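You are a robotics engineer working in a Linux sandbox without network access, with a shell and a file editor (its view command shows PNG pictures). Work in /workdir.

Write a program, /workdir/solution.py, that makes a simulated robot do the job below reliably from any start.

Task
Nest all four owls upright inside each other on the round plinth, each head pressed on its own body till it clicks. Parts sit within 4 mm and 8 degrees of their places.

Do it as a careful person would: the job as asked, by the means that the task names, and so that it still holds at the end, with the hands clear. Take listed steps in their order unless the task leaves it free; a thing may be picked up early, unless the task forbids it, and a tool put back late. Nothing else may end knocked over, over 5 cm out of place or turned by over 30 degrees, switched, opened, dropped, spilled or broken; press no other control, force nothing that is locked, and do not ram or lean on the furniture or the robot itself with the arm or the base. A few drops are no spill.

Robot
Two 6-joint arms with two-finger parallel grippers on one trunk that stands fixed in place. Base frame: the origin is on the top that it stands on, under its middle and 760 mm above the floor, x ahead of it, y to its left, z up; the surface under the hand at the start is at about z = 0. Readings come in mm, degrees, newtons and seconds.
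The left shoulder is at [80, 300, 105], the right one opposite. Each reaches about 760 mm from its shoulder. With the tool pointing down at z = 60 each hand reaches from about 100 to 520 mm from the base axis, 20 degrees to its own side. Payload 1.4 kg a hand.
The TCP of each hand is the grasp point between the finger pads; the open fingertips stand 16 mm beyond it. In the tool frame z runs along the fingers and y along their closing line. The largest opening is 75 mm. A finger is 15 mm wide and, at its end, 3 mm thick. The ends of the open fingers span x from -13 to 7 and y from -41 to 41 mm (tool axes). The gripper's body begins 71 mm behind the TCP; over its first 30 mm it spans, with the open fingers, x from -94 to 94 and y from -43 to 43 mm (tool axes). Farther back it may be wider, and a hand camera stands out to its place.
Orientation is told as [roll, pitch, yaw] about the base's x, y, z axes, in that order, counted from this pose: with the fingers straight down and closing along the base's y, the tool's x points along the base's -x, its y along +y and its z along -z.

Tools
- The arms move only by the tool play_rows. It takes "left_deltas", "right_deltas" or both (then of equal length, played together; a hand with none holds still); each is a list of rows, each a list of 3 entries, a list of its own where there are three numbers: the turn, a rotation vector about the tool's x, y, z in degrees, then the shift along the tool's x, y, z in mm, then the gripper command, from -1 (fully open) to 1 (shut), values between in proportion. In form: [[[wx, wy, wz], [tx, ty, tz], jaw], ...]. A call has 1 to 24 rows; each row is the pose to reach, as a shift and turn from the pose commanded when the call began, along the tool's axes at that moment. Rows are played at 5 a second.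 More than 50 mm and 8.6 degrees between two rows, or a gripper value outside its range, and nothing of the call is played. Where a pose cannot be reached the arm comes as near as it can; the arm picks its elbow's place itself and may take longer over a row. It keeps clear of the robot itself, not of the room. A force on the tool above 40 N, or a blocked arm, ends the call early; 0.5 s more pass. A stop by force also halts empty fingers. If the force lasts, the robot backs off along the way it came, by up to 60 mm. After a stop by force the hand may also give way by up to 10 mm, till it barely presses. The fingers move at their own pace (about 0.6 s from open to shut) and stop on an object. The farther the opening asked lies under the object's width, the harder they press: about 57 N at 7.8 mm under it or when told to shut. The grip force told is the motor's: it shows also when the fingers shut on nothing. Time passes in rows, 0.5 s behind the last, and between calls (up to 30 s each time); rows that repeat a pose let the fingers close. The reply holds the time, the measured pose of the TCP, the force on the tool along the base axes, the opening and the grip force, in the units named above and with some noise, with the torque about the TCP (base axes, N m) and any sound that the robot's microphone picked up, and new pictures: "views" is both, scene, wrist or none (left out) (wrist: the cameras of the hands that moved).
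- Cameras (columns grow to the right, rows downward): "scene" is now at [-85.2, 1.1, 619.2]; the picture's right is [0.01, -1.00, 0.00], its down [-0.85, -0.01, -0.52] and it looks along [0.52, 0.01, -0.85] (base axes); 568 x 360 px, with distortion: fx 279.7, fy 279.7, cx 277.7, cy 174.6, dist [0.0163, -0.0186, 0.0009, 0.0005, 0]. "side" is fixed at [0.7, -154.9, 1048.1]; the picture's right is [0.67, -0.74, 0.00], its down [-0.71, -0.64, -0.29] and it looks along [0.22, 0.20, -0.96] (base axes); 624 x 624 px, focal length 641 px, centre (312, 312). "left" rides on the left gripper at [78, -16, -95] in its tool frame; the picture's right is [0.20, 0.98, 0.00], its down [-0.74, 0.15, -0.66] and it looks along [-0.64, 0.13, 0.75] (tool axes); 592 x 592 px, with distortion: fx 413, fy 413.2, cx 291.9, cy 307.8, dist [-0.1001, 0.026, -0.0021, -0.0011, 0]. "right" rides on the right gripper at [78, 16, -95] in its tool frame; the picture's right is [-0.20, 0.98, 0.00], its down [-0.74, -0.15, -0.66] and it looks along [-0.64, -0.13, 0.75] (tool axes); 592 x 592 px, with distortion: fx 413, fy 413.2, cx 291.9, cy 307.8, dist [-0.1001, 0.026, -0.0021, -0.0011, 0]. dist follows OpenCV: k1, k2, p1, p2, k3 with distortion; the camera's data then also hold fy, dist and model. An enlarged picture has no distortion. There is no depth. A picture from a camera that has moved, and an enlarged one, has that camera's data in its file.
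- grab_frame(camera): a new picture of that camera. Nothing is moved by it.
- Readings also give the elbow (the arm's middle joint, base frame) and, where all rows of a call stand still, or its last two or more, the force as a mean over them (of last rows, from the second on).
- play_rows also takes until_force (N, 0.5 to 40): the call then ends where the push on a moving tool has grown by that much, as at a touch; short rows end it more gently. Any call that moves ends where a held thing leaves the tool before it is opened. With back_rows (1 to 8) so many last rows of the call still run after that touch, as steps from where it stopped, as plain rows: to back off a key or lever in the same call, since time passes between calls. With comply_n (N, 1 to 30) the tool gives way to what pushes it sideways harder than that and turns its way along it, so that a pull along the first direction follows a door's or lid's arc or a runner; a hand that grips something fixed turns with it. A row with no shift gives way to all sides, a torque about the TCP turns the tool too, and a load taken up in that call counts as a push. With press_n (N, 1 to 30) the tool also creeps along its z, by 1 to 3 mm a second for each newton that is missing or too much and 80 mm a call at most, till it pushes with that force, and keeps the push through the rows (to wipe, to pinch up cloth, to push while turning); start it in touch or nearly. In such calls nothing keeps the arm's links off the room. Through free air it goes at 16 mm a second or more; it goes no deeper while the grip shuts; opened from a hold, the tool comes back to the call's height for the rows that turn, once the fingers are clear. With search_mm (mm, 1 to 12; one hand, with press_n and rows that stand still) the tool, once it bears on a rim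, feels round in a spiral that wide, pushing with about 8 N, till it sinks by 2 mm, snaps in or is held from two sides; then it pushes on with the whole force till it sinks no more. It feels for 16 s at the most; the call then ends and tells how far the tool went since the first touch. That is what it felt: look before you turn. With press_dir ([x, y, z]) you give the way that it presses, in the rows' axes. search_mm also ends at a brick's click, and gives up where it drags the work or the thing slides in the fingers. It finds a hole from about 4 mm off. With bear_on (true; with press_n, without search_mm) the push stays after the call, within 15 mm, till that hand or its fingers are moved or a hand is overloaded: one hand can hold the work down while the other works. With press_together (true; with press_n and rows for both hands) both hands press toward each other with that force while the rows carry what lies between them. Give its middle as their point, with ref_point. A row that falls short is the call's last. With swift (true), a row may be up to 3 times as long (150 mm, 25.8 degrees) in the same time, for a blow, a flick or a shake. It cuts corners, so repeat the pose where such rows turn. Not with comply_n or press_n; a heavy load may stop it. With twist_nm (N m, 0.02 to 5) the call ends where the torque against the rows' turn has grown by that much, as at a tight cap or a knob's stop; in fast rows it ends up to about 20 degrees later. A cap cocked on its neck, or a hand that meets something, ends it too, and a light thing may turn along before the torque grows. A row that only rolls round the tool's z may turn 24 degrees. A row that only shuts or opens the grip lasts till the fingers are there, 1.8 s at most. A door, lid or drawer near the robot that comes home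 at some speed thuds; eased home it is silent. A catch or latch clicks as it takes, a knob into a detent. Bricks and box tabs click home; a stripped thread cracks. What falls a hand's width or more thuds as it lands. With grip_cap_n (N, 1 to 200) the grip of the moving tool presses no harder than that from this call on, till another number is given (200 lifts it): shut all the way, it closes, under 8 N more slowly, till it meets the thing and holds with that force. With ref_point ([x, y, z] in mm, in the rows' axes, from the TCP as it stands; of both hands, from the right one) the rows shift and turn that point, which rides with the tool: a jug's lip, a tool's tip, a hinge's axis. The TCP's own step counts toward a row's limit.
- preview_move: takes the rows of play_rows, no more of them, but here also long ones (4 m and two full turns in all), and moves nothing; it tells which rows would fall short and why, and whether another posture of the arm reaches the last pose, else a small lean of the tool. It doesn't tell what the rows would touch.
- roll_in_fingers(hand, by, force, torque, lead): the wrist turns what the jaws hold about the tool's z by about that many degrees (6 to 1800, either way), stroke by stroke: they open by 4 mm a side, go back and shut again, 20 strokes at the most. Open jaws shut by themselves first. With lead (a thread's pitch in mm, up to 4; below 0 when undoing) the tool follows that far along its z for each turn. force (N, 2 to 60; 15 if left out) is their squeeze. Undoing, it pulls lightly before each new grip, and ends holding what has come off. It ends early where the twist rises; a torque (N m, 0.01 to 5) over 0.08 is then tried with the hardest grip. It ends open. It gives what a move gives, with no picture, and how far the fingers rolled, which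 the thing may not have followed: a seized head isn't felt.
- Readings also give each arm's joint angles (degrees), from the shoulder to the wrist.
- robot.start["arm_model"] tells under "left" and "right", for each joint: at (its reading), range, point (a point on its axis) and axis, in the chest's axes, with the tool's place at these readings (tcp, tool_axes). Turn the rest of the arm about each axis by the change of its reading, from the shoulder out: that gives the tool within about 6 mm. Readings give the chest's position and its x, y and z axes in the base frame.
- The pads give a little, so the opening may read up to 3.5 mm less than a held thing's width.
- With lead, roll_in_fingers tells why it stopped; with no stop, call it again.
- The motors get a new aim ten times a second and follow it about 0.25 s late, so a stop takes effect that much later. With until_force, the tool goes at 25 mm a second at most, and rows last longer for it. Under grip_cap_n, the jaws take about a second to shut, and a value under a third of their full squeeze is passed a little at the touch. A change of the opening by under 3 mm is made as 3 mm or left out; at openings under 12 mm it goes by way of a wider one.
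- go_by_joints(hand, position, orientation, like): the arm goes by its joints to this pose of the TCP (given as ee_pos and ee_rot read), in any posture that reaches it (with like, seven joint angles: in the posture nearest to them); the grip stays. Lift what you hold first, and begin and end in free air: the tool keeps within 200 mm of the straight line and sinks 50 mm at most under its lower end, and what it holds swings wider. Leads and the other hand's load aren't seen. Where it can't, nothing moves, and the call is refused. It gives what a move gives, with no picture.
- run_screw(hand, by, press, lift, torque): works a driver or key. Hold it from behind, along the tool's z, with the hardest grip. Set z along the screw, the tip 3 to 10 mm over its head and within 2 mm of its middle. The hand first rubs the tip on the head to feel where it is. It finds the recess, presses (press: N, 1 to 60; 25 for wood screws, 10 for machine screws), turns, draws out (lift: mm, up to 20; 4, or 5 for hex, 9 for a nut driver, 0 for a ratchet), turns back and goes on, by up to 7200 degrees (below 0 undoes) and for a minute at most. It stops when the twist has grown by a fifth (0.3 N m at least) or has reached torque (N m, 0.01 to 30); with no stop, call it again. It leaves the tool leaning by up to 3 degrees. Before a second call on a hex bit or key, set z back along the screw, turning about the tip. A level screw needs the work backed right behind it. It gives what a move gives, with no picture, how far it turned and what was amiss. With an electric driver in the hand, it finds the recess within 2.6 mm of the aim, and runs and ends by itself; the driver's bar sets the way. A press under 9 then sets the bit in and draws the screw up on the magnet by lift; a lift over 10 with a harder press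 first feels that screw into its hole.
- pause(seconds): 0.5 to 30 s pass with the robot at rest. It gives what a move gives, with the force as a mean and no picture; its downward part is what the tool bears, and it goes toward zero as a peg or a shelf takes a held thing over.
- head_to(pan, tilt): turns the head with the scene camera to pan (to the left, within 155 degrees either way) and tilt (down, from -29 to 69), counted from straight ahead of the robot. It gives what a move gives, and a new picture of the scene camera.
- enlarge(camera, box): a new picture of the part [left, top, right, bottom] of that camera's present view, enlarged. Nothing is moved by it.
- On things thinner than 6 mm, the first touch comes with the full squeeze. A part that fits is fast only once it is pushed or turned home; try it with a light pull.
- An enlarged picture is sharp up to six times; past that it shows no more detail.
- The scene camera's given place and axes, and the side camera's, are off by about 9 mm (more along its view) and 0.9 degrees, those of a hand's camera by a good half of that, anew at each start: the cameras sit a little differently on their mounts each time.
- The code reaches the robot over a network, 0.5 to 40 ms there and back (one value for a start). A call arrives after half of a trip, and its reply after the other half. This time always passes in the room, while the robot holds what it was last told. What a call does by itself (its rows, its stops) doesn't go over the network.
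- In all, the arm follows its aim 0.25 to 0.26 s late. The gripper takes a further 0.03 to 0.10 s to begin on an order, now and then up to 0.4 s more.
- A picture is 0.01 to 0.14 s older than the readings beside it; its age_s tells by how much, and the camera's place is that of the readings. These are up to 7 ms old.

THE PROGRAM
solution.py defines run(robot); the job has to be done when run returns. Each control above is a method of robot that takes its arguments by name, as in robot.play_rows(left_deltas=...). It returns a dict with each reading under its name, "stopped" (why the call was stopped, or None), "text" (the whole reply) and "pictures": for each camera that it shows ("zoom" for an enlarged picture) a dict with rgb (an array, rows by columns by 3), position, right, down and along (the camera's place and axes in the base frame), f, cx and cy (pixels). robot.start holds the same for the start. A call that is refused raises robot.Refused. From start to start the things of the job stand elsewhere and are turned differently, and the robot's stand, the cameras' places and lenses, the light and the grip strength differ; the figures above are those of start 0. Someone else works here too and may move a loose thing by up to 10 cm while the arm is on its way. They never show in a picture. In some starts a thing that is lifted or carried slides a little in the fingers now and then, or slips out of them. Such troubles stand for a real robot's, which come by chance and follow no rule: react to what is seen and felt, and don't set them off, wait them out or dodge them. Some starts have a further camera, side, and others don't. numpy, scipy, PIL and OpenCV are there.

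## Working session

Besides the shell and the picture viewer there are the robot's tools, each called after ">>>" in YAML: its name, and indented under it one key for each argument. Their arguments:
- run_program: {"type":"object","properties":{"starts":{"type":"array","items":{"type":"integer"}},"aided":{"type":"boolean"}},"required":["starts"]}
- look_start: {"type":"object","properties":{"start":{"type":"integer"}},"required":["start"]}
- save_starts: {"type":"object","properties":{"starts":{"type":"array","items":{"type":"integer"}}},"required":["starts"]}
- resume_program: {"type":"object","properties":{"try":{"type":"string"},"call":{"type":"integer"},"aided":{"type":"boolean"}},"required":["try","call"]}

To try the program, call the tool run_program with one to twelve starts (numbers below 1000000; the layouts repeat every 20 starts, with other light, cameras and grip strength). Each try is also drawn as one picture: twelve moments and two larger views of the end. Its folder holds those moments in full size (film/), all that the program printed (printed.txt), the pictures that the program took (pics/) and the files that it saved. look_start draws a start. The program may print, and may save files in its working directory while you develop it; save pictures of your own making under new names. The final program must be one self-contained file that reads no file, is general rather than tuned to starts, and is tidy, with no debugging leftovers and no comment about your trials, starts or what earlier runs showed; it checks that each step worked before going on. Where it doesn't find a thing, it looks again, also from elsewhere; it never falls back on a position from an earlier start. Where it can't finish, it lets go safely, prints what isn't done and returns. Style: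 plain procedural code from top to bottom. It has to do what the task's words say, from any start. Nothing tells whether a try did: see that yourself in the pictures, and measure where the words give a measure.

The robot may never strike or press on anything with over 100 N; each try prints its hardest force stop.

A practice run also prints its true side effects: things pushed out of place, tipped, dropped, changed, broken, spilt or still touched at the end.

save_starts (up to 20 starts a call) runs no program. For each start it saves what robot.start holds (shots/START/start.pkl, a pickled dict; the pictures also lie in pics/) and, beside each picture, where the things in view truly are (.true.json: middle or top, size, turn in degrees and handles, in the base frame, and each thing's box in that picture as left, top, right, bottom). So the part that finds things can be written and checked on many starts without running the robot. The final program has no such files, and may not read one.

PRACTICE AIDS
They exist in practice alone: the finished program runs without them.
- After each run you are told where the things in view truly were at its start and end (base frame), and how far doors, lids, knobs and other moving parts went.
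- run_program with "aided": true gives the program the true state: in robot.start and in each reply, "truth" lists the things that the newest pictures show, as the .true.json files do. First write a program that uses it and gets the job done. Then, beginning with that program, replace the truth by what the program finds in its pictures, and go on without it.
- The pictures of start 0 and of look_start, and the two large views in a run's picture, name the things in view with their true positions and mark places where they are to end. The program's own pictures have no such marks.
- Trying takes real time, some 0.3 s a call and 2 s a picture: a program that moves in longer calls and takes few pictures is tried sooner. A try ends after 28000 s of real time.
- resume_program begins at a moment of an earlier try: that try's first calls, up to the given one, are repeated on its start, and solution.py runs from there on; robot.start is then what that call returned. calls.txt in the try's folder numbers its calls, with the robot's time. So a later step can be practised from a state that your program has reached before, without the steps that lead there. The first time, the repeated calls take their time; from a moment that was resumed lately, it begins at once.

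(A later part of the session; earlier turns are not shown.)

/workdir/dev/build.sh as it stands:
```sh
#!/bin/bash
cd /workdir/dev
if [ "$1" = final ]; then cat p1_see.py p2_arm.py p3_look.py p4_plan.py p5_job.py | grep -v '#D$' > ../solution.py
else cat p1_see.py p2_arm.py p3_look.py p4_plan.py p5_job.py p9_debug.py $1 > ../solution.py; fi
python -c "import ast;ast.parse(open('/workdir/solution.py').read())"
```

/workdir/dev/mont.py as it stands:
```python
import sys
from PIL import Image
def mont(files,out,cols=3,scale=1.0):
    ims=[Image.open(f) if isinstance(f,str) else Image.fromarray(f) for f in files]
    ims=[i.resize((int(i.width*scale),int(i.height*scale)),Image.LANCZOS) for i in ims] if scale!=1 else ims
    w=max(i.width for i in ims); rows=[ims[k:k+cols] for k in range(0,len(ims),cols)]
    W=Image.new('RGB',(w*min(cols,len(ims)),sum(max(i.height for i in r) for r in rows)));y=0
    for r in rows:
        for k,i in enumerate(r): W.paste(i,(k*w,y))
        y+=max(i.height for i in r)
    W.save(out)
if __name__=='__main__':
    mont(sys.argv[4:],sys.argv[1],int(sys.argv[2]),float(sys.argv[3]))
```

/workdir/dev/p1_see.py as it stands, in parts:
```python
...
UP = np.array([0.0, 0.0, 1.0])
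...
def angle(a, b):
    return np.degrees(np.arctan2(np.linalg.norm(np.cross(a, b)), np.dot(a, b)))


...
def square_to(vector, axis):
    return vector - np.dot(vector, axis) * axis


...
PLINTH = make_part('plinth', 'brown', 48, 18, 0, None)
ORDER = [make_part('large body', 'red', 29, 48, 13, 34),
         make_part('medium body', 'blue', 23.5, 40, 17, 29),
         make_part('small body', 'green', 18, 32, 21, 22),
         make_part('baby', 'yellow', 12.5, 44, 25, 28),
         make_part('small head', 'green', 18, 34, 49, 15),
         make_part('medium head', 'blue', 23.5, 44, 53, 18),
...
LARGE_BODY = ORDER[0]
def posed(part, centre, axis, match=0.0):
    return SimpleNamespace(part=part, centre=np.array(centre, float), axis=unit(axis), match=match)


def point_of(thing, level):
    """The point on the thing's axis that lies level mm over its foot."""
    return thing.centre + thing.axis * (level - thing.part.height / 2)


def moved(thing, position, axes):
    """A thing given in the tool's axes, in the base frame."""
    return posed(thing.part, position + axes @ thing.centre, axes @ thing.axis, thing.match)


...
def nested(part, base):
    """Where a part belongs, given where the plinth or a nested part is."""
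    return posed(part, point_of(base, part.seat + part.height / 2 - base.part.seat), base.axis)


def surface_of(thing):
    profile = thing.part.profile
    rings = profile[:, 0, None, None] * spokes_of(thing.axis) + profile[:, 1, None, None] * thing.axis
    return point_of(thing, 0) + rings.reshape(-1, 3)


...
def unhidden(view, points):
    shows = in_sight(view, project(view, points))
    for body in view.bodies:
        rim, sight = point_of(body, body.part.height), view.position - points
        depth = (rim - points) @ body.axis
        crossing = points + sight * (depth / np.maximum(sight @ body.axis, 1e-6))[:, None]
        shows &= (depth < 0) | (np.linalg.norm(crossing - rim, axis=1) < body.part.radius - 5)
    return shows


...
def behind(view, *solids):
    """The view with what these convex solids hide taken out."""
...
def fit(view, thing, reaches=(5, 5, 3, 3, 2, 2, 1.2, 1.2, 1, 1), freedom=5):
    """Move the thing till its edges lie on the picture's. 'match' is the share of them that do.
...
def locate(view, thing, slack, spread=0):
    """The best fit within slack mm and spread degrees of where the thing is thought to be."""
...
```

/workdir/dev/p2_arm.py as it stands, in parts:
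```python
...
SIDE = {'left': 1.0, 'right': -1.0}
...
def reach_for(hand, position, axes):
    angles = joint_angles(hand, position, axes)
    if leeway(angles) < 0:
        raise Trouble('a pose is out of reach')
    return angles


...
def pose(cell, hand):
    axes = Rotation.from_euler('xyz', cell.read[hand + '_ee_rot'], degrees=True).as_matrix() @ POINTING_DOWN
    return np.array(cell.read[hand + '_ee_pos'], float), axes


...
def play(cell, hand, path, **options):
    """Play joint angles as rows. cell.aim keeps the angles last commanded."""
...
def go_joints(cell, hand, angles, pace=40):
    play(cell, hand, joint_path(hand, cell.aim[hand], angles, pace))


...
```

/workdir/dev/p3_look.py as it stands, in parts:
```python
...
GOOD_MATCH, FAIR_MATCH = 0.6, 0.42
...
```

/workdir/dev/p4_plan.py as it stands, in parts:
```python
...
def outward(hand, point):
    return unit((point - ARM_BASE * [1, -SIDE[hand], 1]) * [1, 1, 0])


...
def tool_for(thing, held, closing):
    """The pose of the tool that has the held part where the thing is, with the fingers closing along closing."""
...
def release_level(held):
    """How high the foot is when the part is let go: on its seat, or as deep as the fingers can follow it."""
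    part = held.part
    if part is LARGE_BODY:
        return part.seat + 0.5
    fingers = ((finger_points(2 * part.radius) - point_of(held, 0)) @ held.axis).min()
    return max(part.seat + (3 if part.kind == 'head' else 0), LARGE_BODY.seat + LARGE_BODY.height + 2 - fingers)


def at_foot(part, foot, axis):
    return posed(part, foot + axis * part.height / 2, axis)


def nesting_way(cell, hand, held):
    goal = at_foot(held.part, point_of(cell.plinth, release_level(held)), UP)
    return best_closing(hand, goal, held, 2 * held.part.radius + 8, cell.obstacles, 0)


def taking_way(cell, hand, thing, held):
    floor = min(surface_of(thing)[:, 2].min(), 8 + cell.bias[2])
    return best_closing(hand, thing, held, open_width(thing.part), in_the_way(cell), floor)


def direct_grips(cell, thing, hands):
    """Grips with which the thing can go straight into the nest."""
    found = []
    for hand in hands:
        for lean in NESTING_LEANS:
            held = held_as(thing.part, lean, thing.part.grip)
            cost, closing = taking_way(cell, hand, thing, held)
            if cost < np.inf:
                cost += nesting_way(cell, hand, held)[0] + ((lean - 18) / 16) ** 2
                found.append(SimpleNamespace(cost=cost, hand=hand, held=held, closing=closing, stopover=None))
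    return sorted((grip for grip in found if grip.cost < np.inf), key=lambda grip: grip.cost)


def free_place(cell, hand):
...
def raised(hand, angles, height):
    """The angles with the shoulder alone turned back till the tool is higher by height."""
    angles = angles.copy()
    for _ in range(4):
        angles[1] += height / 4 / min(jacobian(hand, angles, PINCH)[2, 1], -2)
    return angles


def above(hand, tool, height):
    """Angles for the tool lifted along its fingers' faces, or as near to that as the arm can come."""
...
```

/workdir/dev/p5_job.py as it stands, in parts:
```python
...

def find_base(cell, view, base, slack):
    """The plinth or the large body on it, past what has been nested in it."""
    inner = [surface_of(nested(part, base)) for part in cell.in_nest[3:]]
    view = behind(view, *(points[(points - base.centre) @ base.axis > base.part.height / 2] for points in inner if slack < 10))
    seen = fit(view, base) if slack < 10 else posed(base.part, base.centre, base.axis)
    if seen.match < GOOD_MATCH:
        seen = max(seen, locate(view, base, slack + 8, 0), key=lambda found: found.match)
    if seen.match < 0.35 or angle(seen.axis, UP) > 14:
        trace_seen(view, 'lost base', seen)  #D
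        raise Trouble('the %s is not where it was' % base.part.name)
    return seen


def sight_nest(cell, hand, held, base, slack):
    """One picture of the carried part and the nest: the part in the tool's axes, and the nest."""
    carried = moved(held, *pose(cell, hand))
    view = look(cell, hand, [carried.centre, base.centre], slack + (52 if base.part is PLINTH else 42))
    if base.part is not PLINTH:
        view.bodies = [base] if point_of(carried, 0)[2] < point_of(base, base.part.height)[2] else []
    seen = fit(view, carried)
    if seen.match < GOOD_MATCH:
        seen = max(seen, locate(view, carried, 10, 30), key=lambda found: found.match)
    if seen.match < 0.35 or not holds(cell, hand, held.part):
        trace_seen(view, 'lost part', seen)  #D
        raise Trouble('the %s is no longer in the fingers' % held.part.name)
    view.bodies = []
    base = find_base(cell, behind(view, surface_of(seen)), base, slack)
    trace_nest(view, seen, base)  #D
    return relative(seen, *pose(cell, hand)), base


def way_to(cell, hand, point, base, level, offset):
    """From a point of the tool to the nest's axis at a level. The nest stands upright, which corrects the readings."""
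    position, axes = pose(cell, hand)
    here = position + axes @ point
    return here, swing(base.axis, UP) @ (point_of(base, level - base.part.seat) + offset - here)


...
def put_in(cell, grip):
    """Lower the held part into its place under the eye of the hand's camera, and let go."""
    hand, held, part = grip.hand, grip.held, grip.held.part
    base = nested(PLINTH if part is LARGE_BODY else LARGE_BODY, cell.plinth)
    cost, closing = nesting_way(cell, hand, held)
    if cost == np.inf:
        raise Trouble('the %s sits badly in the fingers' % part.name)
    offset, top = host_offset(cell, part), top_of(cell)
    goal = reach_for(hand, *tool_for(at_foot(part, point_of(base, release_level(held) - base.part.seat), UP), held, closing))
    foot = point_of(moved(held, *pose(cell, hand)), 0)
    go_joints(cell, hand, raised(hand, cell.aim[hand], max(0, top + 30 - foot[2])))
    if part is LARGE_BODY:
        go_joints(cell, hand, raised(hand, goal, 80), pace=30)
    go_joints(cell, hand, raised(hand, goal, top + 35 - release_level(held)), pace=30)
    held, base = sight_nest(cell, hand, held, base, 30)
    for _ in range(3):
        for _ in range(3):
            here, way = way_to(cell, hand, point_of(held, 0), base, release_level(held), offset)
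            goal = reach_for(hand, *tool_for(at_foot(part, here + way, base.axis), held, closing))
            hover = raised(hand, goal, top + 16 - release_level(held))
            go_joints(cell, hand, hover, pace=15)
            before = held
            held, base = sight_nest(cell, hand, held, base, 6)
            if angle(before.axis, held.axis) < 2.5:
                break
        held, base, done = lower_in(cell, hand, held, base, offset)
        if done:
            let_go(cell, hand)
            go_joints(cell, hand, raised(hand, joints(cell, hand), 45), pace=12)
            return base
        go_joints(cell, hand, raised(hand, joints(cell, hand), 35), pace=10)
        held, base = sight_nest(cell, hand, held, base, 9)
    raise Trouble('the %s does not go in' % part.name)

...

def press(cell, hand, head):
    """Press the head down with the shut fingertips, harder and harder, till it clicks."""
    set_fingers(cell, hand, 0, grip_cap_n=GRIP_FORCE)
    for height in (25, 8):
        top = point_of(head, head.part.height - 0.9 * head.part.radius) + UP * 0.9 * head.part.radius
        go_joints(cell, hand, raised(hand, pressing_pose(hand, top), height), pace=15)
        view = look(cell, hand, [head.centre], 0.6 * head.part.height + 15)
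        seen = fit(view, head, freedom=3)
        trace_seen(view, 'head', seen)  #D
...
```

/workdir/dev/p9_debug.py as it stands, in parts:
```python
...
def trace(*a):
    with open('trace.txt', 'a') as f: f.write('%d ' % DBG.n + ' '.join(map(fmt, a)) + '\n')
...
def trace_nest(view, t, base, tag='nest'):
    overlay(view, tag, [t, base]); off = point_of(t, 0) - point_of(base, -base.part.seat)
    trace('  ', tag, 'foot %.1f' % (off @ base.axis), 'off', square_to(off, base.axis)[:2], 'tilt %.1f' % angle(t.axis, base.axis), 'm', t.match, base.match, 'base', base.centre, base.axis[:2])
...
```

```bash
cd /workdir/runs/012_start0; sed -n '/===== medium/,$p' trace.txt | cut -c1-170 | grep -v "spot\|rival" | head -150
```

```text
42 ===== medium body 34.80
51   thing medium body [238.0 -98.0 24.0] tilt 0 m 0.82 true [228.0, -101.0, 28.0] 0
51   thing plinth [308.0 13.0 9.0] tilt 0 m 0.92 true [300.0, 10.0, 9.0] 0
51    obstacles [293.0 -559.0] [300.0 -193.0] [338.0 -98.0] [291.0 -194.0] [287.0 113.0] [209.0 158.0] [299.0 -193.0] [339.0 -99.0] [291.0 -194.0] [262.0 290.0] [287.0 11
52 grip left cost 0.0 lean 18 q [66.0 30.0 84.0 48.0 92.0 6.0] stopover None
54    again medium body [227.5 -112.9 34.4] [-0.02 0.03 1.00] m 0.78
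56    follow medium body [226.1 -112.3 36.5] [-0.03 0.04 1.00] m 0.74
59    follow medium body [226.5 -112.2 34.9] [-0.02 0.03 1.00] m 0.79
63 pinch miss [0.72 -0.31 0.91]
66    follow medium body [226.6 -111.9 132.7] [-0.03 0.04 1.00] m 0.86
66 held [5.5 -0.4 18.9] [-0.30 0.01 -0.95] open 46.00
69    nest foot 88.1 off [8.3 6.2] tilt 6.4 m 0.78 0.93 base [302.8 1.7 42.1] [-0.03 0.01]
71    nest foot 81.6 off [3.0 -0.1] tilt 6.4 m 0.75 0.92 base [302.5 0.7 41.7] [-0.03 0.01]
74 steer to 64 by [-3.0 0.1 -17.6] miss [-0.3 0.2 1.1]
75    nest foot 62.5 off [-0.34 -0.25] tilt 3.5 m 0.83 0.94 base [302.3 0.7 42.1] [-0.03 0.02]
77 steer to 48.87 by [0.3 0.2 -13.7] miss [0.1 0.0 1.6]
78    nest foot 47.7 off [0.44 -0.56] tilt 1.7 m 0.84 0.92 base [301.7 1.3 41.5] [-0.03 0.02]
79 steer to 40.87 by [-0.4 0.6 -6.8] miss [-0.30 -0.28 -0.08]
80    nest foot 41.2 off [0.21 0.07] tilt 0.8 m 0.84 0.91 base [301.7 1.6 41.2] [-0.02 0.02]
85    inspect seated 1 foot 17.0 off [-0.52 0.06] tilt 0.0 m 1.00 0.96 base [303.2 -0.3 41.8] [-0.03 0.02]
85    play medium body [-0.52 0.06 -0.02] 1.00
85 ===== small body 70.50
93   thing small body [337.0 -99.0 20.0] tilt 1 m 0.85 true [326.0, -101.0, 24.0] 0
93   thing plinth [308.0 13.0 9.0] tilt 0 m 0.92 true [300.0, 10.0, 9.0] 0
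93    obstacles [293.0 -559.0] [300.0 -193.0] [291.0 -194.0] [287.0 113.0] [209.0 159.0] [300.0 -193.0] [291.0 -194.0] [262.0 290.0] [287.0 113.0] [210.0 159.0]
94 grip right cost 0.0 lean 18 q [37.0 11.0 112.0 39.0 92.0 6.0] stopover None
96    again small body [329.9 -118.6 19.4] [0.03 0.09 1.00] m 0.92
98    follow small body [330.7 -115.3 19.5] [0.03 0.09 1.00] m 0.87
103    follow small body [330.8 -112.0 20.4] [0.02 0.08 1.00] m 0.83
104 pinch miss [0.25 -0.41 0.40]
107    follow small body [330.1 -111.2 109.1] [0.03 0.09 1.00] m 0.83
107 held [1.5 0.1 15.9] [-0.29 0.01 -0.96] open 35.20
110    nest foot 111.5 off [-8.0 9.9] tilt 18.4 m 0.81 0.63 base [310.1 -8.0 24.1] [0.11 0.16]
112    nest foot 65.7 off [9.9 10.6] tilt 3.3 m 0.81 0.97 base [309.9 -6.3 36.6] [0.01 0.08]
114 steer to 64 by [-10.5 -10.6 -1.7] miss [0.0 -0.0 1.0]
115    nest foot 62.1 off [0.32 -0.50] tilt 6.8 m 0.84 0.95 base [309.0 -5.4 36.4] [0.01 0.09]
116 steer to 56.99 by [-0.8 0.6 -5.1] miss [-0.36 -0.01 0.86]
117    nest foot 55.7 off [-0.05 -0.01] tilt 7.7 m 0.84 0.93 base [309.0 -4.8 36.8] [0.01 0.08]
121 steer to 48.99 by [-0.5 0.1 -6.7] miss [-0.90 -0.66 0.23]
122    nest foot 48.3 off [0.1 1.0] tilt 8.4 m 0.84 0.91 base [309.3 -4.5 37.3] [0.01 0.08]
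124    nest foot 77.3 off [2.0 3.1] tilt 4.4 m 0.81 0.97 base [309.2 -7.1 36.3] [0.01 0.08]
126    nest foot 77.1 off [3.8 2.7] tilt 4.3 m 0.81 0.94 base [309.7 -6.4 33.6] [0.01 0.09]
130 steer to 64 by [-4.3 -2.6 -13.1] miss [0.3 0.3 1.6]
131    nest foot 61.7 off [-0.65 -0.18] tilt 1.7 m 0.84 0.93 base [309.4 -5.2 34.1] [0.01 0.09]
134 steer to 56.80 by [0.1 0.2 -4.9] miss [-0.2 -0.3 -1.3]
135    nest foot 57.9 off [-0.65 0.12] tilt 1.3 m 0.83 0.93 base [309.8 -4.7 34.3] [0.01 0.09]
136 steer to 48.80 by [0.1 -0.1 -9.1] miss [0.02 -0.22 -0.21]
137    nest foot 48.5 off [-0.22 0.55] tilt 0.9 m 0.76 0.87 base [309.7 -4.1 34.7] [0.01 0.09]
142    inspect seated 1 foot 21.0 off [-0.33 0.45] tilt 0.0 m 0.79 0.93 base [310.5 -9.5 31.4] [0.01 0.09]
142    play medium body [0.24 0.76 -0.07] 0.99
142    play small body [-0.33 0.45 -0.04] 0.79
142 ===== baby 111.50
151   thing baby [291.0 -194.0 26.0] tilt 1 m 0.93 true [280.0, -195.0, 30.0] 0
151   thing plinth [308.0 13.0 9.0] tilt 0 m 0.92 true [300.0, 10.0, 9.0] 0
151    obstacles [287.0 113.0] [209.0 159.0] [262.0 290.0] [287.0 113.0] [210.0 159.0]
152 grip right cost 0.0 lean 18 q [25.0 -9.0 131.0 40.0 89.0 -5.0] stopover None
154    again baby [280.4 -211.3 25.3] [0.04 0.09 1.00] m 1.00
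156    follow baby [281.6 -208.8 25.4] [0.04 0.08 1.00] m 1.00
159    follow baby [283.1 -205.7 25.3] [0.04 0.08 1.00] m 0.97
161 pinch miss [-0.4 -0.3 1.7]
164    follow baby [282.3 -203.9 116.2] [0.06 0.08 0.99] m 0.85
164 held [1.1 0.0 16.4] [-0.30 -0.01 -0.95] open 22.80
167    nest foot 108.1 off [-11.4 13.2] tilt 17.0 m 0.73 0.61 base [311.7 -8.8 25.2] [0.10 0.15]
169    nest foot 67.3 off [6.7 12.7] tilt 2.1 m 0.86 0.98 base [310.9 -7.2 35.5] [0.01 0.09]
171 steer to 64 by [-7.0 -12.2 -3.3] miss [0.29 -0.10 -0.83]
172    nest foot 64.5 off [-0.04 -0.06] tilt 2.4 m 0.88 0.96 base [309.8 -6.7 35.7] [0.01 0.09]
176 steer to 49.80 by [-0.3 0.5 -14.7] miss [-0.21 -0.19 0.76]
177    nest foot 48.1 off [-0.11 0.48] tilt 4.6 m 0.88 0.92 base [310.0 -5.1 36.5] [0.01 0.09]
181 steer to 41.80 by [-0.2 -0.0 -6.3] miss [0.1 -1.2 0.0]
182    nest foot 37.4 off [4.4 3.4] tilt 8.2 m 0.69 0.89 base [309.8 -4.6 36.6] [0.01 0.09]
184    nest foot 70.2 off [1.4 3.9] tilt 2.2 m 0.84 0.96 base [309.2 -6.6 35.3] [0.01 0.09]
186    nest foot 75.9 off [2.4 4.7] tilt 5.2 m 0.83 0.95 base [309.7 -6.5 33.1] [0.00 0.09]
191 steer to 64 by [-2.7 -4.2 -11.9] miss [0.29 0.33 -0.44]
192    nest foot 64.1 off [-0.73 0.15] tilt 3.6 m 0.91 0.95 base [309.5 -5.7 33.6] [0.01 0.09]
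197 steer to 49.85 by [0.4 0.3 -14.2] miss [0.37 0.13 0.97]
198    nest foot 48.3 off [-1.9 0.6] tilt 1.8 m 0.73 0.90 base [310.6 -4.8 34.3] [0.01 0.09]
200 steer to 49.85 by [1.5 -0.1 1.6] miss [0.1 0.2 1.5]
201    nest foot 48.5 off [0.15 0.24] tilt 2.2 m 0.83 0.90 base [310.0 -4.7 34.1] [0.01 0.09]
205 steer to 41.85 by [-0.5 0.2 -6.7] miss [0.3 -0.8 -1.3]
206    nest foot 39.7 off [7.8 4.2] tilt 6.8 m 0.66 0.89 base [309.7 -3.7 34.4] [0.01 0.09]
208    nest foot 72.2 off [2.9 4.8] tilt 5.0 m 0.87 0.94 base [310.0 -6.3 33.7] [0.00 0.09]
210    nest foot 72.6 off [2.9 4.8] tilt 5.2 m 0.80 0.94 base [309.9 -6.4 33.5] [0.00 0.09]
215 steer to 64 by [-3.2 -4.4 -8.6] miss [0.3 0.4 1.7]
216    nest foot 62.4 off [-1.6 0.3] tilt 3.9 m 0.89 0.94 base [310.4 -5.9 33.6] [0.01 0.09]
218 steer to 49.89 by [1.2 0.1 -12.5] miss [0.4 0.1 -1.6]
219    nest foot 50.8 off [-0.21 -0.08] tilt 2.7 m 0.84 0.91 base [309.9 -4.6 34.4] [0.01 0.09]
221 steer to 41.89 by [-0.1 0.5 -8.9] miss [-0.33 0.36 0.90]
222    nest foot 37.2 off [6.2 3.1] tilt 3.7 m 0.65 0.89 base [310.2 -3.8 34.7] [0.01 0.09]
224    nest foot 70.6 off [2.0 3.4] tilt 4.3 m 0.81 0.94 base [311.0 -7.1 33.6] [0.00 0.09]
246   thing baby [286.0 -196.0 26.0] tilt 1 m 0.93 true [276.0, -198.0, 30.0] 0
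246   thing plinth [308.0 13.0 9.0] tilt 0 m 0.92 true [300.0, 10.0, 9.0] 0
246    obstacles [287.0 113.0] [209.0 159.0] [262.0 290.0] [287.0 113.0] [210.0 159.0]
247 grip right cost 0.0 lean 18 q [25.0 -10.0 132.0 40.0 89.0 -5.0] stopover None
249    again baby [275.7 -214.6 25.1] [0.04 0.09 1.00] m 1.00
251    follow baby [276.8 -211.2 25.2] [0.04 0.08 1.00] m 1.00
254    follow baby [278.3 -206.9 25.3] [0.04 0.08 1.00] m 0.96
257 pinch miss [-0.06 -0.15 0.13]
260    follow baby [277.9 -204.5 118.2] [0.06 0.08 0.99] m 0.81
260 held [2.8 0.0 17.9] [-0.31 0.01 -0.95] open 22.80
263    nest foot 110.4 off [-5.5 11.0] tilt 18.3 m 0.80 0.69 base [310.5 -8.7 24.8] [0.10 0.16]
265    nest foot 65.6 off [7.7 13.0] tilt 3.0 m 0.90 0.97 base [310.5 -7.3 35.7] [0.01 0.09]
274 steer to 64 by [-8.0 -12.6 -1.6] miss [-0.1 -0.2 -1.0]
275    nest foot 64.9 off [0.65 0.24] tilt 4.2 m 0.90 0.97 base [309.3 -7.1 35.4] [0.01 0.09]
282 steer to 47.56 by [-1.0 0.2 -17.3] miss [-0.16 -0.03 -0.67]
283    nest foot 48.3 off [-0.02 -0.54] tilt 4.5 m 0.85 0.94 base [308.8 -4.9 36.3] [0.01 0.08]
287 steer to 39.56 by [-0.3 1.0 -8.7] miss [0.76 -0.40 -0.99]
288    nest foot 38.7 off [4.5 3.0] tilt 3.6 m 0.63 0.90 base [309.1 -4.0 36.5] [0.01 0.08]
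290    nest foot 68.2 off [1.1 3.7] tilt 3.8 m 0.92 0.97 base [309.6 -6.9 35.3] [0.01 0.09]
292    nest foot 77.1 off [4.1 2.6] tilt 5.3 m 0.87 0.96 base [309.6 -7.2 33.1] [0.00 0.09]
300 steer to 64 by [-4.5 -2.2 -13.1] miss [-0.3 -0.0 -1.2]
301    nest foot 64.9 off [-0.07 0.13] tilt 3.1 m 0.90 0.95 base [309.4 -5.8 33.4] [0.01 0.09]
304 steer to 48.01 by [-0.3 0.3 -16.9] miss [0.01 -0.07 -0.24]
305    nest foot 48.3 off [-0.16 0.04] tilt 2.0 m 0.80 0.91 base [308.9 -4.2 33.9] [0.01 0.09]
306 steer to 40.01 by [-0.2 0.4 -8.3] miss [0.21 0.02 -0.55]
307    nest foot 41.0 off [7.8 5.0] tilt 17.6 m 0.62 0.89 base [309.3 -3.4 34.4] [0.01 0.09]
309    nest foot 70.2 off [2.4 4.5] tilt 4.5 m 0.88 0.93 base [310.3 -6.9 33.6] [0.01 0.09]
311    nest foot 74.1 off [4.7 3.4] tilt 4.8 m 0.85 0.94 base [309.7 -6.8 33.1] [0.01 0.09]
315 steer to 64 by [-5.0 -3.0 -10.1] miss [-0.14 -0.18 0.68]
316    nest foot 63.2 off [-0.65 -0.48] tilt 3.8 m 0.87 0.95 base [309.7 -5.1 33.6] [0.00 0.09]
319 steer to 47.90 by [0.3 0.9 -15.3] miss [0.28 0.15 0.84]
320    nest foot 46.8 off [-1.3 1.3] tilt 1.8 m 0.76 0.90 base [310.3 -4.8 34.0] [0.01 0.09]
323 steer to 39.90 by [1.0 -0.8 -6.9] miss [0.23 0.41 -0.40]
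324    nest foot 39.4 off [-1.4 -0.2] tilt 2.7 m 0.68 0.88 base [310.4 -4.5 34.2] [0.01 0.09]
329    loose baby [315.3 -4.2 42.8] [-0.54 -0.30 0.79] m 0.78
329    inspect seated 0 foot 32.3 off [17.3 12.2] tilt 40.8 m 0.78 0.95 base [309.9 -9.5 31.3] [0.01 0.09]
329    play medium body [0.24 0.76 -0.07] 0.99
329    play small body [0.2 1.4 -0.1] 0.43
329 NOT SEATED
```

```bash
cd /workdir/runs/012_start0; python ../../dev/mont.py /tmp/w/m.png 4 0.65 v110.jpg v112.jpg v137.jpg v142.jpg v167.jpg v177.jpg v182.jpg v206.jpg v307.jpg v324.jpg v329.jpg v085.jpg
```

```text
(no output)
```

View /tmp/w/m.png

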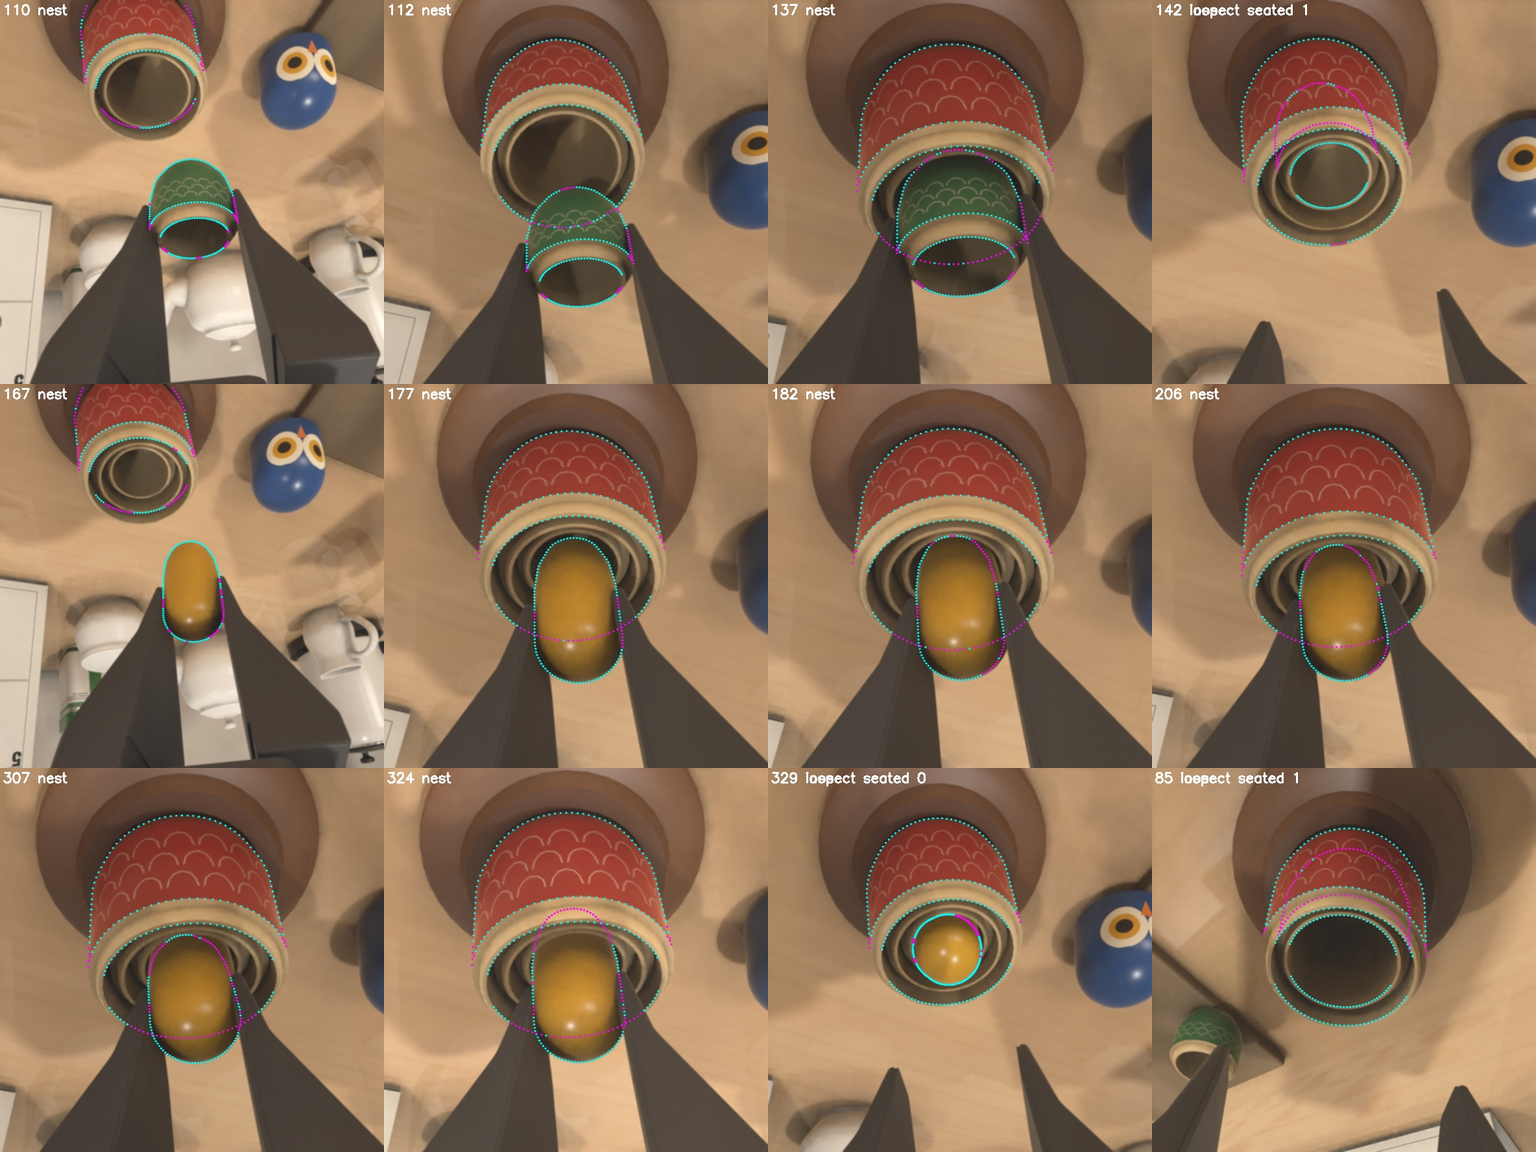

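```bash
cd /workdir/dev; python - <<'E'
s=open('p1_see.py').read()
s=s.replace("< body.part.radius - 5)","< body.part.radius - 5.3)")
open('p1_see.py','w').write(s)
s=open('p5_job.py').read()
s=s.replace('''def find_base(''','''def bodies_in(cell, base):
    """The bodies nested so far, each where it was last seen to stand in its play."""
    bodies = [nested(part, base) for part in cell.in_nest if part.kind == 'body']
    return [posed(body.part, body.centre + cell.play.get(body.part.name, 0), body.axis) for body in bodies]


def find_base(''')
s=s.replace('''    if base.part is not PLINTH:
        view.bodies = [base] if point_of(carried, 0)[2] < point_of(base, base.part.height)[2] else []
    seen = fit(view, carried)
    if seen.match < GOOD_MATCH:
        seen = max(seen, locate(view, carried, 10, 30), key=lambda found: found.match)
''','''    base = find_base(cell, behind(view, surface_of(carried)), base, slack)
    view.bodies = bodies_in(cell, base) if held.part.kind != 'head' else [base] * (held.part is not ORDER[-1])
    seen = fit(view, carried)
    if seen.match < GOOD_MATCH:
        seen = max(seen, locate(view, carried, 10, 30), key=lambda found: found.match)
    if (point_of(carried, 0) - point_of(base, base.part.height)) @ base.axis < -3:
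        kept = fit(view, carried, (1,), freedom=0)
        seen = kept if kept.match > seen.match - 0.2 else seen
''')
s=s.replace('''    view.bodies = []
    base = find_base(cell, behind(view, surface_of(seen)), base, slack)
    trace_nest''','''    trace_nest''')
a=s.index("    goal = reach_for(hand, *tool_for(at_foot(part, point_of(base, release");b=s.index("        held, base, done = lower_in")
s=s[:a]+'''    foot = point_of(base, release_level(held) - base.part.seat)
    tool = tool_for(at_foot(part, foot - 22 * outward(hand, foot), UP), held, closing)
    safe = max(top + 28, 88)
    go_joints(cell, hand, raised(hand, cell.aim[hand], max(0, safe - point_of(moved(held, *pose(cell, hand)), 0)[2])))
    go_joints(cell, hand, above(hand, tool, safe - release_level(held)), pace=30)
    held, base = sight_nest(cell, hand, held, base, 30)
    for _ in range(3):
        for height in (26, 14, 14, 14):
            here, way = way_to(cell, hand, point_of(held, 0), base, release_level(held), offset)
            goal = reach_for(hand, *tool_for(at_foot(part, here + way, base.axis), held, closing))
            go_joints(cell, hand, raised(hand, goal, top + height - release_level(held)), pace=15)
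            before = held, base
            held, base = sight_nest(cell, hand, held, base, 9)
            if max(angle(before[0].axis, held.axis), angle(before[1].axis, base.axis)) < 2:
                break
'''+s[b:]
a=s.index("    if part is LARGE_BODY:\n        seen = locate(view, nested(part, base), 25, 30)");b=s.index("def press(")
s=s[:a]+'''    if part is LARGE_BODY:
        seen = locate(view, nested(part, base), 25, 30)
        base = find_base(cell, behind(view, surface_of(seen)), nested(PLINTH, base), 25)
    else:
        base = find_base(cell, view, nested(LARGE_BODY, base), 25)
        view.bodies = bodies_in(cell, base) if part.kind != 'head' else [base] * (part is not ORDER[-1])
        seen = fit(view, nested(part, base), (4, 3, 3, 2, 2, 1.2, 1), 2 if part.kind == 'body' else 3)
        if part.kind == 'head':
            seen = max(seen, fit(view, seen), key=lambda found: found.match - 0.1 * (angle(found.axis, base.axis) > 0.1))
    seated = in_place(seen, base)
    trace_nest(view, seen, base, 'inspect seated %d' % seated)  #D
    if not seated and part is not LARGE_BODY:
        seen = max(seen, locate(view, nested(part, base), 35, 90), key=lambda found: found.match)
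        seated = in_place(seen, base)
        trace_nest(view, seen, base, 'loose seated %d' % seated)  #D
    if seated and part.kind != 'head':
        view = behind(view, surface_of(seen)[surface_of(seen)[:, 2] > seen.centre[2] + 5]) if part.kind == 'baby' else view
        view.bodies = [base]
        for body in (body for body in ORDER[1:3] if body in cell.in_nest + [part]):
            ring = fit(view, nested(body, base), (3, 3, 2, 2, 1.2, 1), 2)
            if ring.match > 0.5:
                cell.play[body.name] = ring.centre - nested(body, base).centre
            trace('   play', body.name, ring.centre - nested(body, base).centre, ring.match)  #D
    return base, seen, seated


def in_place(seen, base):
    part, off = seen.part, seen.centre - nested(seen.part, base).centre
    return (seen.match > 0.5 and np.linalg.norm(square_to(off, base.axis)) < (2.5 if part is LARGE_BODY else 5)
            and abs(off @ base.axis) < (8 if part.kind == 'head' else 4) and angle(seen.axis, base.axis) < 8)


'''+s[b:]
open('p5_job.py','w').write(s)
s=open('p4_plan.py').read()
s=s.replace("cost += nesting_way(cell, hand, held)[0] + ((lean - 18) / 16) ** 2","cost += nesting_way(cell, hand, held)[0] + ((lean - 18) / 16) ** 2 - SIDE[hand] * thing.centre[1] / 300")
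open('p4_plan.py','w').write(s)
E
./build.sh
```

```text
(no output)
```

>>> run_program:
  starts: [0]
  aided: true

```text
start 0: the program ran to its end; ended at 262 s after 348 calls; force stops 0; side effects: none; picture: runs/013_start0/film.png
truly, at the start (base frame, mm): large owl body middle [348.0, -235.0, 32.0], turned -105.0 degrees; medium owl body middle [228.0, -101.0, 28.0], turned 88.0 degrees; small owl body middle [326.0, -101.0, 24.0], turned 38.0 degrees; baby owl middle [280.0, -195.0, 30.0], turned 149.0 degrees; large owl head middle [257.0, 287.0, 34.0], turned -105.0 degrees; medium owl head middle [282.0, 110.0, 26.0], turned -64.0 degrees; small owl head middle [202.0, 154.0, 25.0], turned -10.0 degrees; milk jug middle [445.0, 405.0, 50.0], turned -170.0 degrees; owl body board middle [300.0, -185.0, 4.0], turned -90.0 degrees; teapot lid middle [599.0, 283.0, 129.0], turned 110.0 degrees; leaflet middle [585.0, -210.0, 133.0], turned -90.0 degrees; teapot middle [600.0, 280.0, 59.0], turned 110.0 degrees; owl head board middle [223.0, 213.0, 4.0], turned -83.0 degrees; poetry book middle [350.0, -510.0, 33.0], turned 85.0 degrees; travel book middle [350.0, -510.0, 12.0], turned 98.0 degrees; sugar bowl lid middle [530.0, 80.0, 76.0], turned 90.0 degrees
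truly, at the end (base frame, mm): large owl body middle [299.0, 10.0, 37.0], turned -74.0 degrees; medium owl body middle [299.0, 11.0, 37.0], turned 87.0 degrees; small owl body middle [298.0, 11.0, 37.0], turned 63.0 degrees; baby owl middle [298.0, 10.0, 47.0], turned 166.0 degrees; large owl head middle [257.0, 287.0, 34.0], turned -105.0 degrees; medium owl head middle [282.0, 110.0, 26.0], turned -64.0 degrees; small owl head middle [298.0, 11.0, 66.0], turned -10.0 degrees; owl head board middle [223.0, 213.0, 4.0], turned -83.0 degrees; owl body board middle [300.0, -185.0, 4.0], turned -90.0 degrees; milk jug middle [445.0, 405.0, 50.0], turned -170.0 degrees; poetry book middle [350.0, -510.0, 33.0], turned 85.0 degrees; water jug middle [290.0, 620.0, 105.0], turned 110.0 degrees; travel book middle [350.0, -510.0, 12.0], turned 98.0 degrees; teapot lid middle [599.0, 283.0, 129.0], turned 110.0 degrees; owl plinth middle [300.0, 10.0, 9.0], turned -90.0 degrees; leaflet middle [585.0, -210.0, 133.0], turned -90.0 degrees
truly, parts that move: kettle lid turns from 0 (shut) to 82 (open) degrees: -0 at the start, -0 to -0 on the way, -0 at the end
small head: the fingers did not close on the small head
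small head: the small head is not to be seen
Not done: small head, medium head, large head
```

```bash
cd /workdir/runs/013_start0; sed -n '/===== baby/,$p' trace.txt | cut -c1-190 | grep -v "spot\|rival\|obstacles\|thing plinth" | head -120
```

```text
143 ===== baby 112.50
152   thing baby [290.0 -194.0 26.0] tilt 1 m 0.94 true [280.0, -195.0, 30.0] 0
153 grip right cost -0.6 lean 18 q [25.0 -9.0 131.0 40.0 89.0 -5.0] stopover None
155    again baby [279.8 -212.1 25.4] [0.04 0.09 1.00] m 1.00
157    follow baby [280.9 -208.5 25.3] [0.04 0.08 1.00] m 1.00
162    follow baby [283.0 -205.0 25.2] [0.04 0.08 1.00] m 0.97
166 pinch miss [0.7 0.0 1.5]
169    follow baby [283.1 -202.0 115.2] [0.07 0.08 0.99] m 0.81
169 held [0.8 -0.0 17.0] [-0.31 -0.00 -0.95] open 22.80
172    nest foot 91.6 off [-18.2 -6.8] tilt 4.3 m 0.84 0.93 base [308.8 -6.5 32.2] [0.00 0.09]
174    nest foot 90.7 off [2.6 4.6] tilt 7.2 m 0.83 0.95 base [309.8 -7.6 32.4] [0.00 0.09]
177 steer to 64 by [-2.6 -5.4 -26.7] miss [0.22 -0.20 0.45]
178    nest foot 62.7 off [-0.2 -1.2] tilt 4.1 m 0.89 0.94 base [309.2 -4.8 33.5] [0.00 0.09]
185 steer to 49.40 by [0.3 0.5 -13.3] miss [0.10 -0.01 0.11]
186    nest foot 49.0 off [-1.4 0.2] tilt 2.4 m 0.80 0.90 base [310.5 -4.4 33.9] [0.01 0.09]
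188 steer to 49.40 by [1.4 -0.9 0.4] miss [0.29 0.02 0.28]
189    nest foot 49.0 off [-0.19 -0.61] tilt 2.5 m 0.84 0.91 base [310.5 -4.6 33.9] [0.01 0.09]
191 steer to 41.40 by [0.2 -0.1 -7.6] miss [0.16 -0.30 -0.78]
192    nest foot 41.6 off [0.8 -1.1] tilt 1.8 m 0.77 0.89 base [309.6 -3.3 34.4] [0.01 0.09]
197    inspect seated 1 foot 25.7 off [-0.17 -0.30] tilt 0.0 m 0.93 0.96 base [309.9 -8.8 31.0] [0.01 0.09]
197    play medium body [0.40 0.21 -0.02] 1.00
197    play small body [0.80 0.72 -0.07] 0.63
197 ===== small head 151.10
205   thing small head [210.0 159.0 22.0] tilt 5 m 0.83 true [202.0, 154.0, 25.0] 0
206 grip left cost -0.5 lean 18 q [47.0 -21.0 143.0 39.0 95.0 1.0] stopover None
208    again small head [202.9 147.4 29.5] [-0.06 0.04 1.00] m 0.93
210    follow small head [203.8 146.6 29.0] [-0.04 0.02 1.00] m 1.00
213    follow small head [201.8 146.3 28.5] [-0.03 0.02 1.00] m 0.97
215 pinch miss [-0.56 0.30 -0.90]
218    follow small head [201.5 148.8 120.8] [-0.01 0.01 1.00] m 0.92
218 held [1.9 -0.2 11.6] [-0.29 0.00 -0.96] open 34.40
221    nest foot 94.1 off [-4.5 28.5] tilt 0.9 m 0.92 0.95 base [299.5 0.6 41.1] [-0.03 0.02]
223    nest foot 89.3 off [1.6 -1.2] tilt 5.3 m 0.88 0.96 base [302.3 1.1 41.8] [-0.03 0.02]
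227 steer to 70 by [-0.8 2.0 -19.4] miss [-0.38 0.24 0.52]
228    nest foot 70.0 off [0.98 0.49] tilt 0.2 m 0.92 0.95 base [301.4 1.5 41.1] [-0.02 0.02]
234 steer to 64 by [-0.2 0.2 -6.0] miss [-0.3 0.3 1.2]
235    nest foot 62.5 off [1.5 0.8] tilt 0.5 m 0.93 0.93 base [300.8 1.3 41.4] [-0.03 0.02]
239 steer to 52 by [-0.7 -0.1 -10.6] miss [0.9 0.3 1.1]
240    nest foot 50.9 off [0.30 0.84] tilt 1.9 m 0.84 0.86 base [300.0 1.1 41.3] [-0.02 0.02]
245    inspect seated 1 foot 50.8 off [0.1 1.6] tilt 0.0 m 0.85 0.85 base [302.7 -0.3 42.0] [-0.03 0.02]
248    head small head [305.6 1.6 67.9] [-0.03 0.02 1.00] m 0.43
250    head small head [304.4 1.9 68.3] [-0.03 0.02 1.00] m 0.46
253 tip miss [0.3 -0.1 -1.5]
255 press 5 [-0.1, 0.6, 5.1] slip [0.1 1.1 -1.2] 
256 press 8 [-1.1, 0.2, 8.5] slip [-0.8 0.9 -1.8] 
257 TEXT ['heard: snap']
257 press 11 [0.1, 0.3, 11.3] slip [-1.1 1.5 -3.3] 
258 press 14 [0.3, -0.4, 14.6] slip [-1.1 1.8 -3.8] 
259 press 17 [1.4, -0.7, 16.9] slip [-1.5 1.8 -4.2] 
260 press 20 [0.7, 0.3, 20.7] slip [-1.3 2.1 -5.0] 
261 press 23 [0.4, -1.0, 23.2] slip [-2.6 2.4 -5.7] 
262 press 26 [-0.2, -0.8, 25.3] slip [-2.7 2.8 -7.1] 
263 press 29 [0.7, -1.5, 26.8] slip [-2.9 3.1 -9.3] 
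264 press 32 [1.2, -0.9, 30.1] slip [-3.8 3.0 -11.5] 
265    pressed small head [304.4 1.9 68.3] [-0.03 0.02 1.00] m 0.46
269    inspect seated 1 foot 49.8 off [-1.1 1.7] tilt 0.0 m 0.82 0.89 base [302.8 -0.0 41.9] [-0.03 0.02]
272    head small head [303.2 2.2 67.7] [-0.03 0.02 1.00] m 0.54
274    head small head [304.3 1.7 66.4] [-0.03 0.02 1.00] m 0.41
279 tip miss [0.3 -0.4 -1.5]
281 press 5 [0.2, 0.7, 5.1] slip [-0.5 1.0 -1.4] 
282 press 8 [1.4, 0.0, 9.7] slip [-0.6 0.6 -1.9] 
283 press 11 [0.1, -0.9, 11.4] slip [-0.5 1.1 -2.5] 
284 press 14 [-0.6, -0.2, 14.1] slip [-0.6 1.7 -3.2] 
285 press 17 [1.4, -1.9, 16.9] slip [-0.8 1.5 -3.6] 
286 press 20 [-0.3, -0.1, 20.4] slip [-1.6 0.9 -4.0] 
287 press 23 [0.8, -1.1, 24.3] slip [-3.1 1.7 -5.9] 
288 press 26 [-0.1, 0.1, 25.2] slip [-3.2 1.8 -6.5] 
289 press 29 [0.9, -1.5, 28.2] slip [-3.3 1.9 -8.0] 
290 press 32 [0.4, -0.3, 29.1] slip [-4.1 1.5 -10.7] 
291    pressed small head [304.3 1.7 66.4] [-0.03 0.02 1.00] m 0.41
295    inspect seated 1 foot 49.9 off [-1.5 1.9] tilt 0.0 m 0.85 0.88 base [302.5 -0.2 41.8] [-0.03 0.02]
298    head small head [299.9 2.1 69.7] [-0.03 0.02 1.00] m 0.79
300    head small head [299.5 3.2 69.1] [-0.03 0.02 1.00] m 0.79
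302 tip miss [-0.20 0.15 0.95]
304 press 5 [1.2, -0.2, 8.7] slip [-0.3 0.6 -1.5] 
305 press 8 [1.0, -2.3, 11.3] slip [-0.1 1.0 -1.8] 
306 press 11 [0.6, 0.2, 11.8] slip [-0.8 1.2 -2.5] 
307 press 14 [0.8, -0.8, 16.2] slip [-1.3 0.6 -3.0] 
308 press 17 [0.0, -0.5, 17.9] slip [-1.7 0.8 -3.4] 
309 press 20 [0.4, -1.2, 21.2] slip [-1.5 0.6 -4.0] 
310 press 23 [0.8, -0.9, 23.0] slip [-2.6 1.5 -5.6] 
311 press 26 [0.0, -0.3, 24.7] slip [-2.9 1.6 -6.5] 
312 press 29 [-0.8, -1.0, 26.5] slip [-3.0 2.2 -9.9] 
313 press 32 [0.9, -1.2, 29.8] slip [-3.5 1.8 -10.4] 
314    pressed small head [299.5 3.2 69.1] [-0.03 0.02 1.00] m 0.79
318    inspect seated 1 foot 49.9 off [-1.6 1.5] tilt 0.0 m 0.84 0.89 base [302.8 0.3 42.0] [-0.03 0.02]
318 NOT SEATED
319 grip left cost 12.3 lean 18 q [51.0 15.0 97.0 48.0 88.0 -9.0] stopover None
321    again small head [301.6 2.7 72.3] [-0.13 0.32 0.94] m 0.78
322 grip left cost 12.8 lean 12 q [48.0 6.0 112.0 32.0 78.0 -23.0] stopover None
324    again small head [305.0 2.3 72.9] [-0.18 0.42 0.89] m 0.71
326    follow small head [303.2 3.7 73.1] [-0.23 0.70 0.68] m 0.74
330    follow small head [300.4 4.6 73.5] [-0.23 0.96 -0.14] m 0.56
331 pinch miss [0.28 0.15 -0.26]
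```

```bash
cd /workdir/runs/013_start0; python ../../dev/mont.py /tmp/w/m.png 4 0.65 v228.jpg v235.jpg v240.jpg v245.jpg v248.jpg v250.jpg v265.jpg v300.jpg
```

```text
(no output)
```

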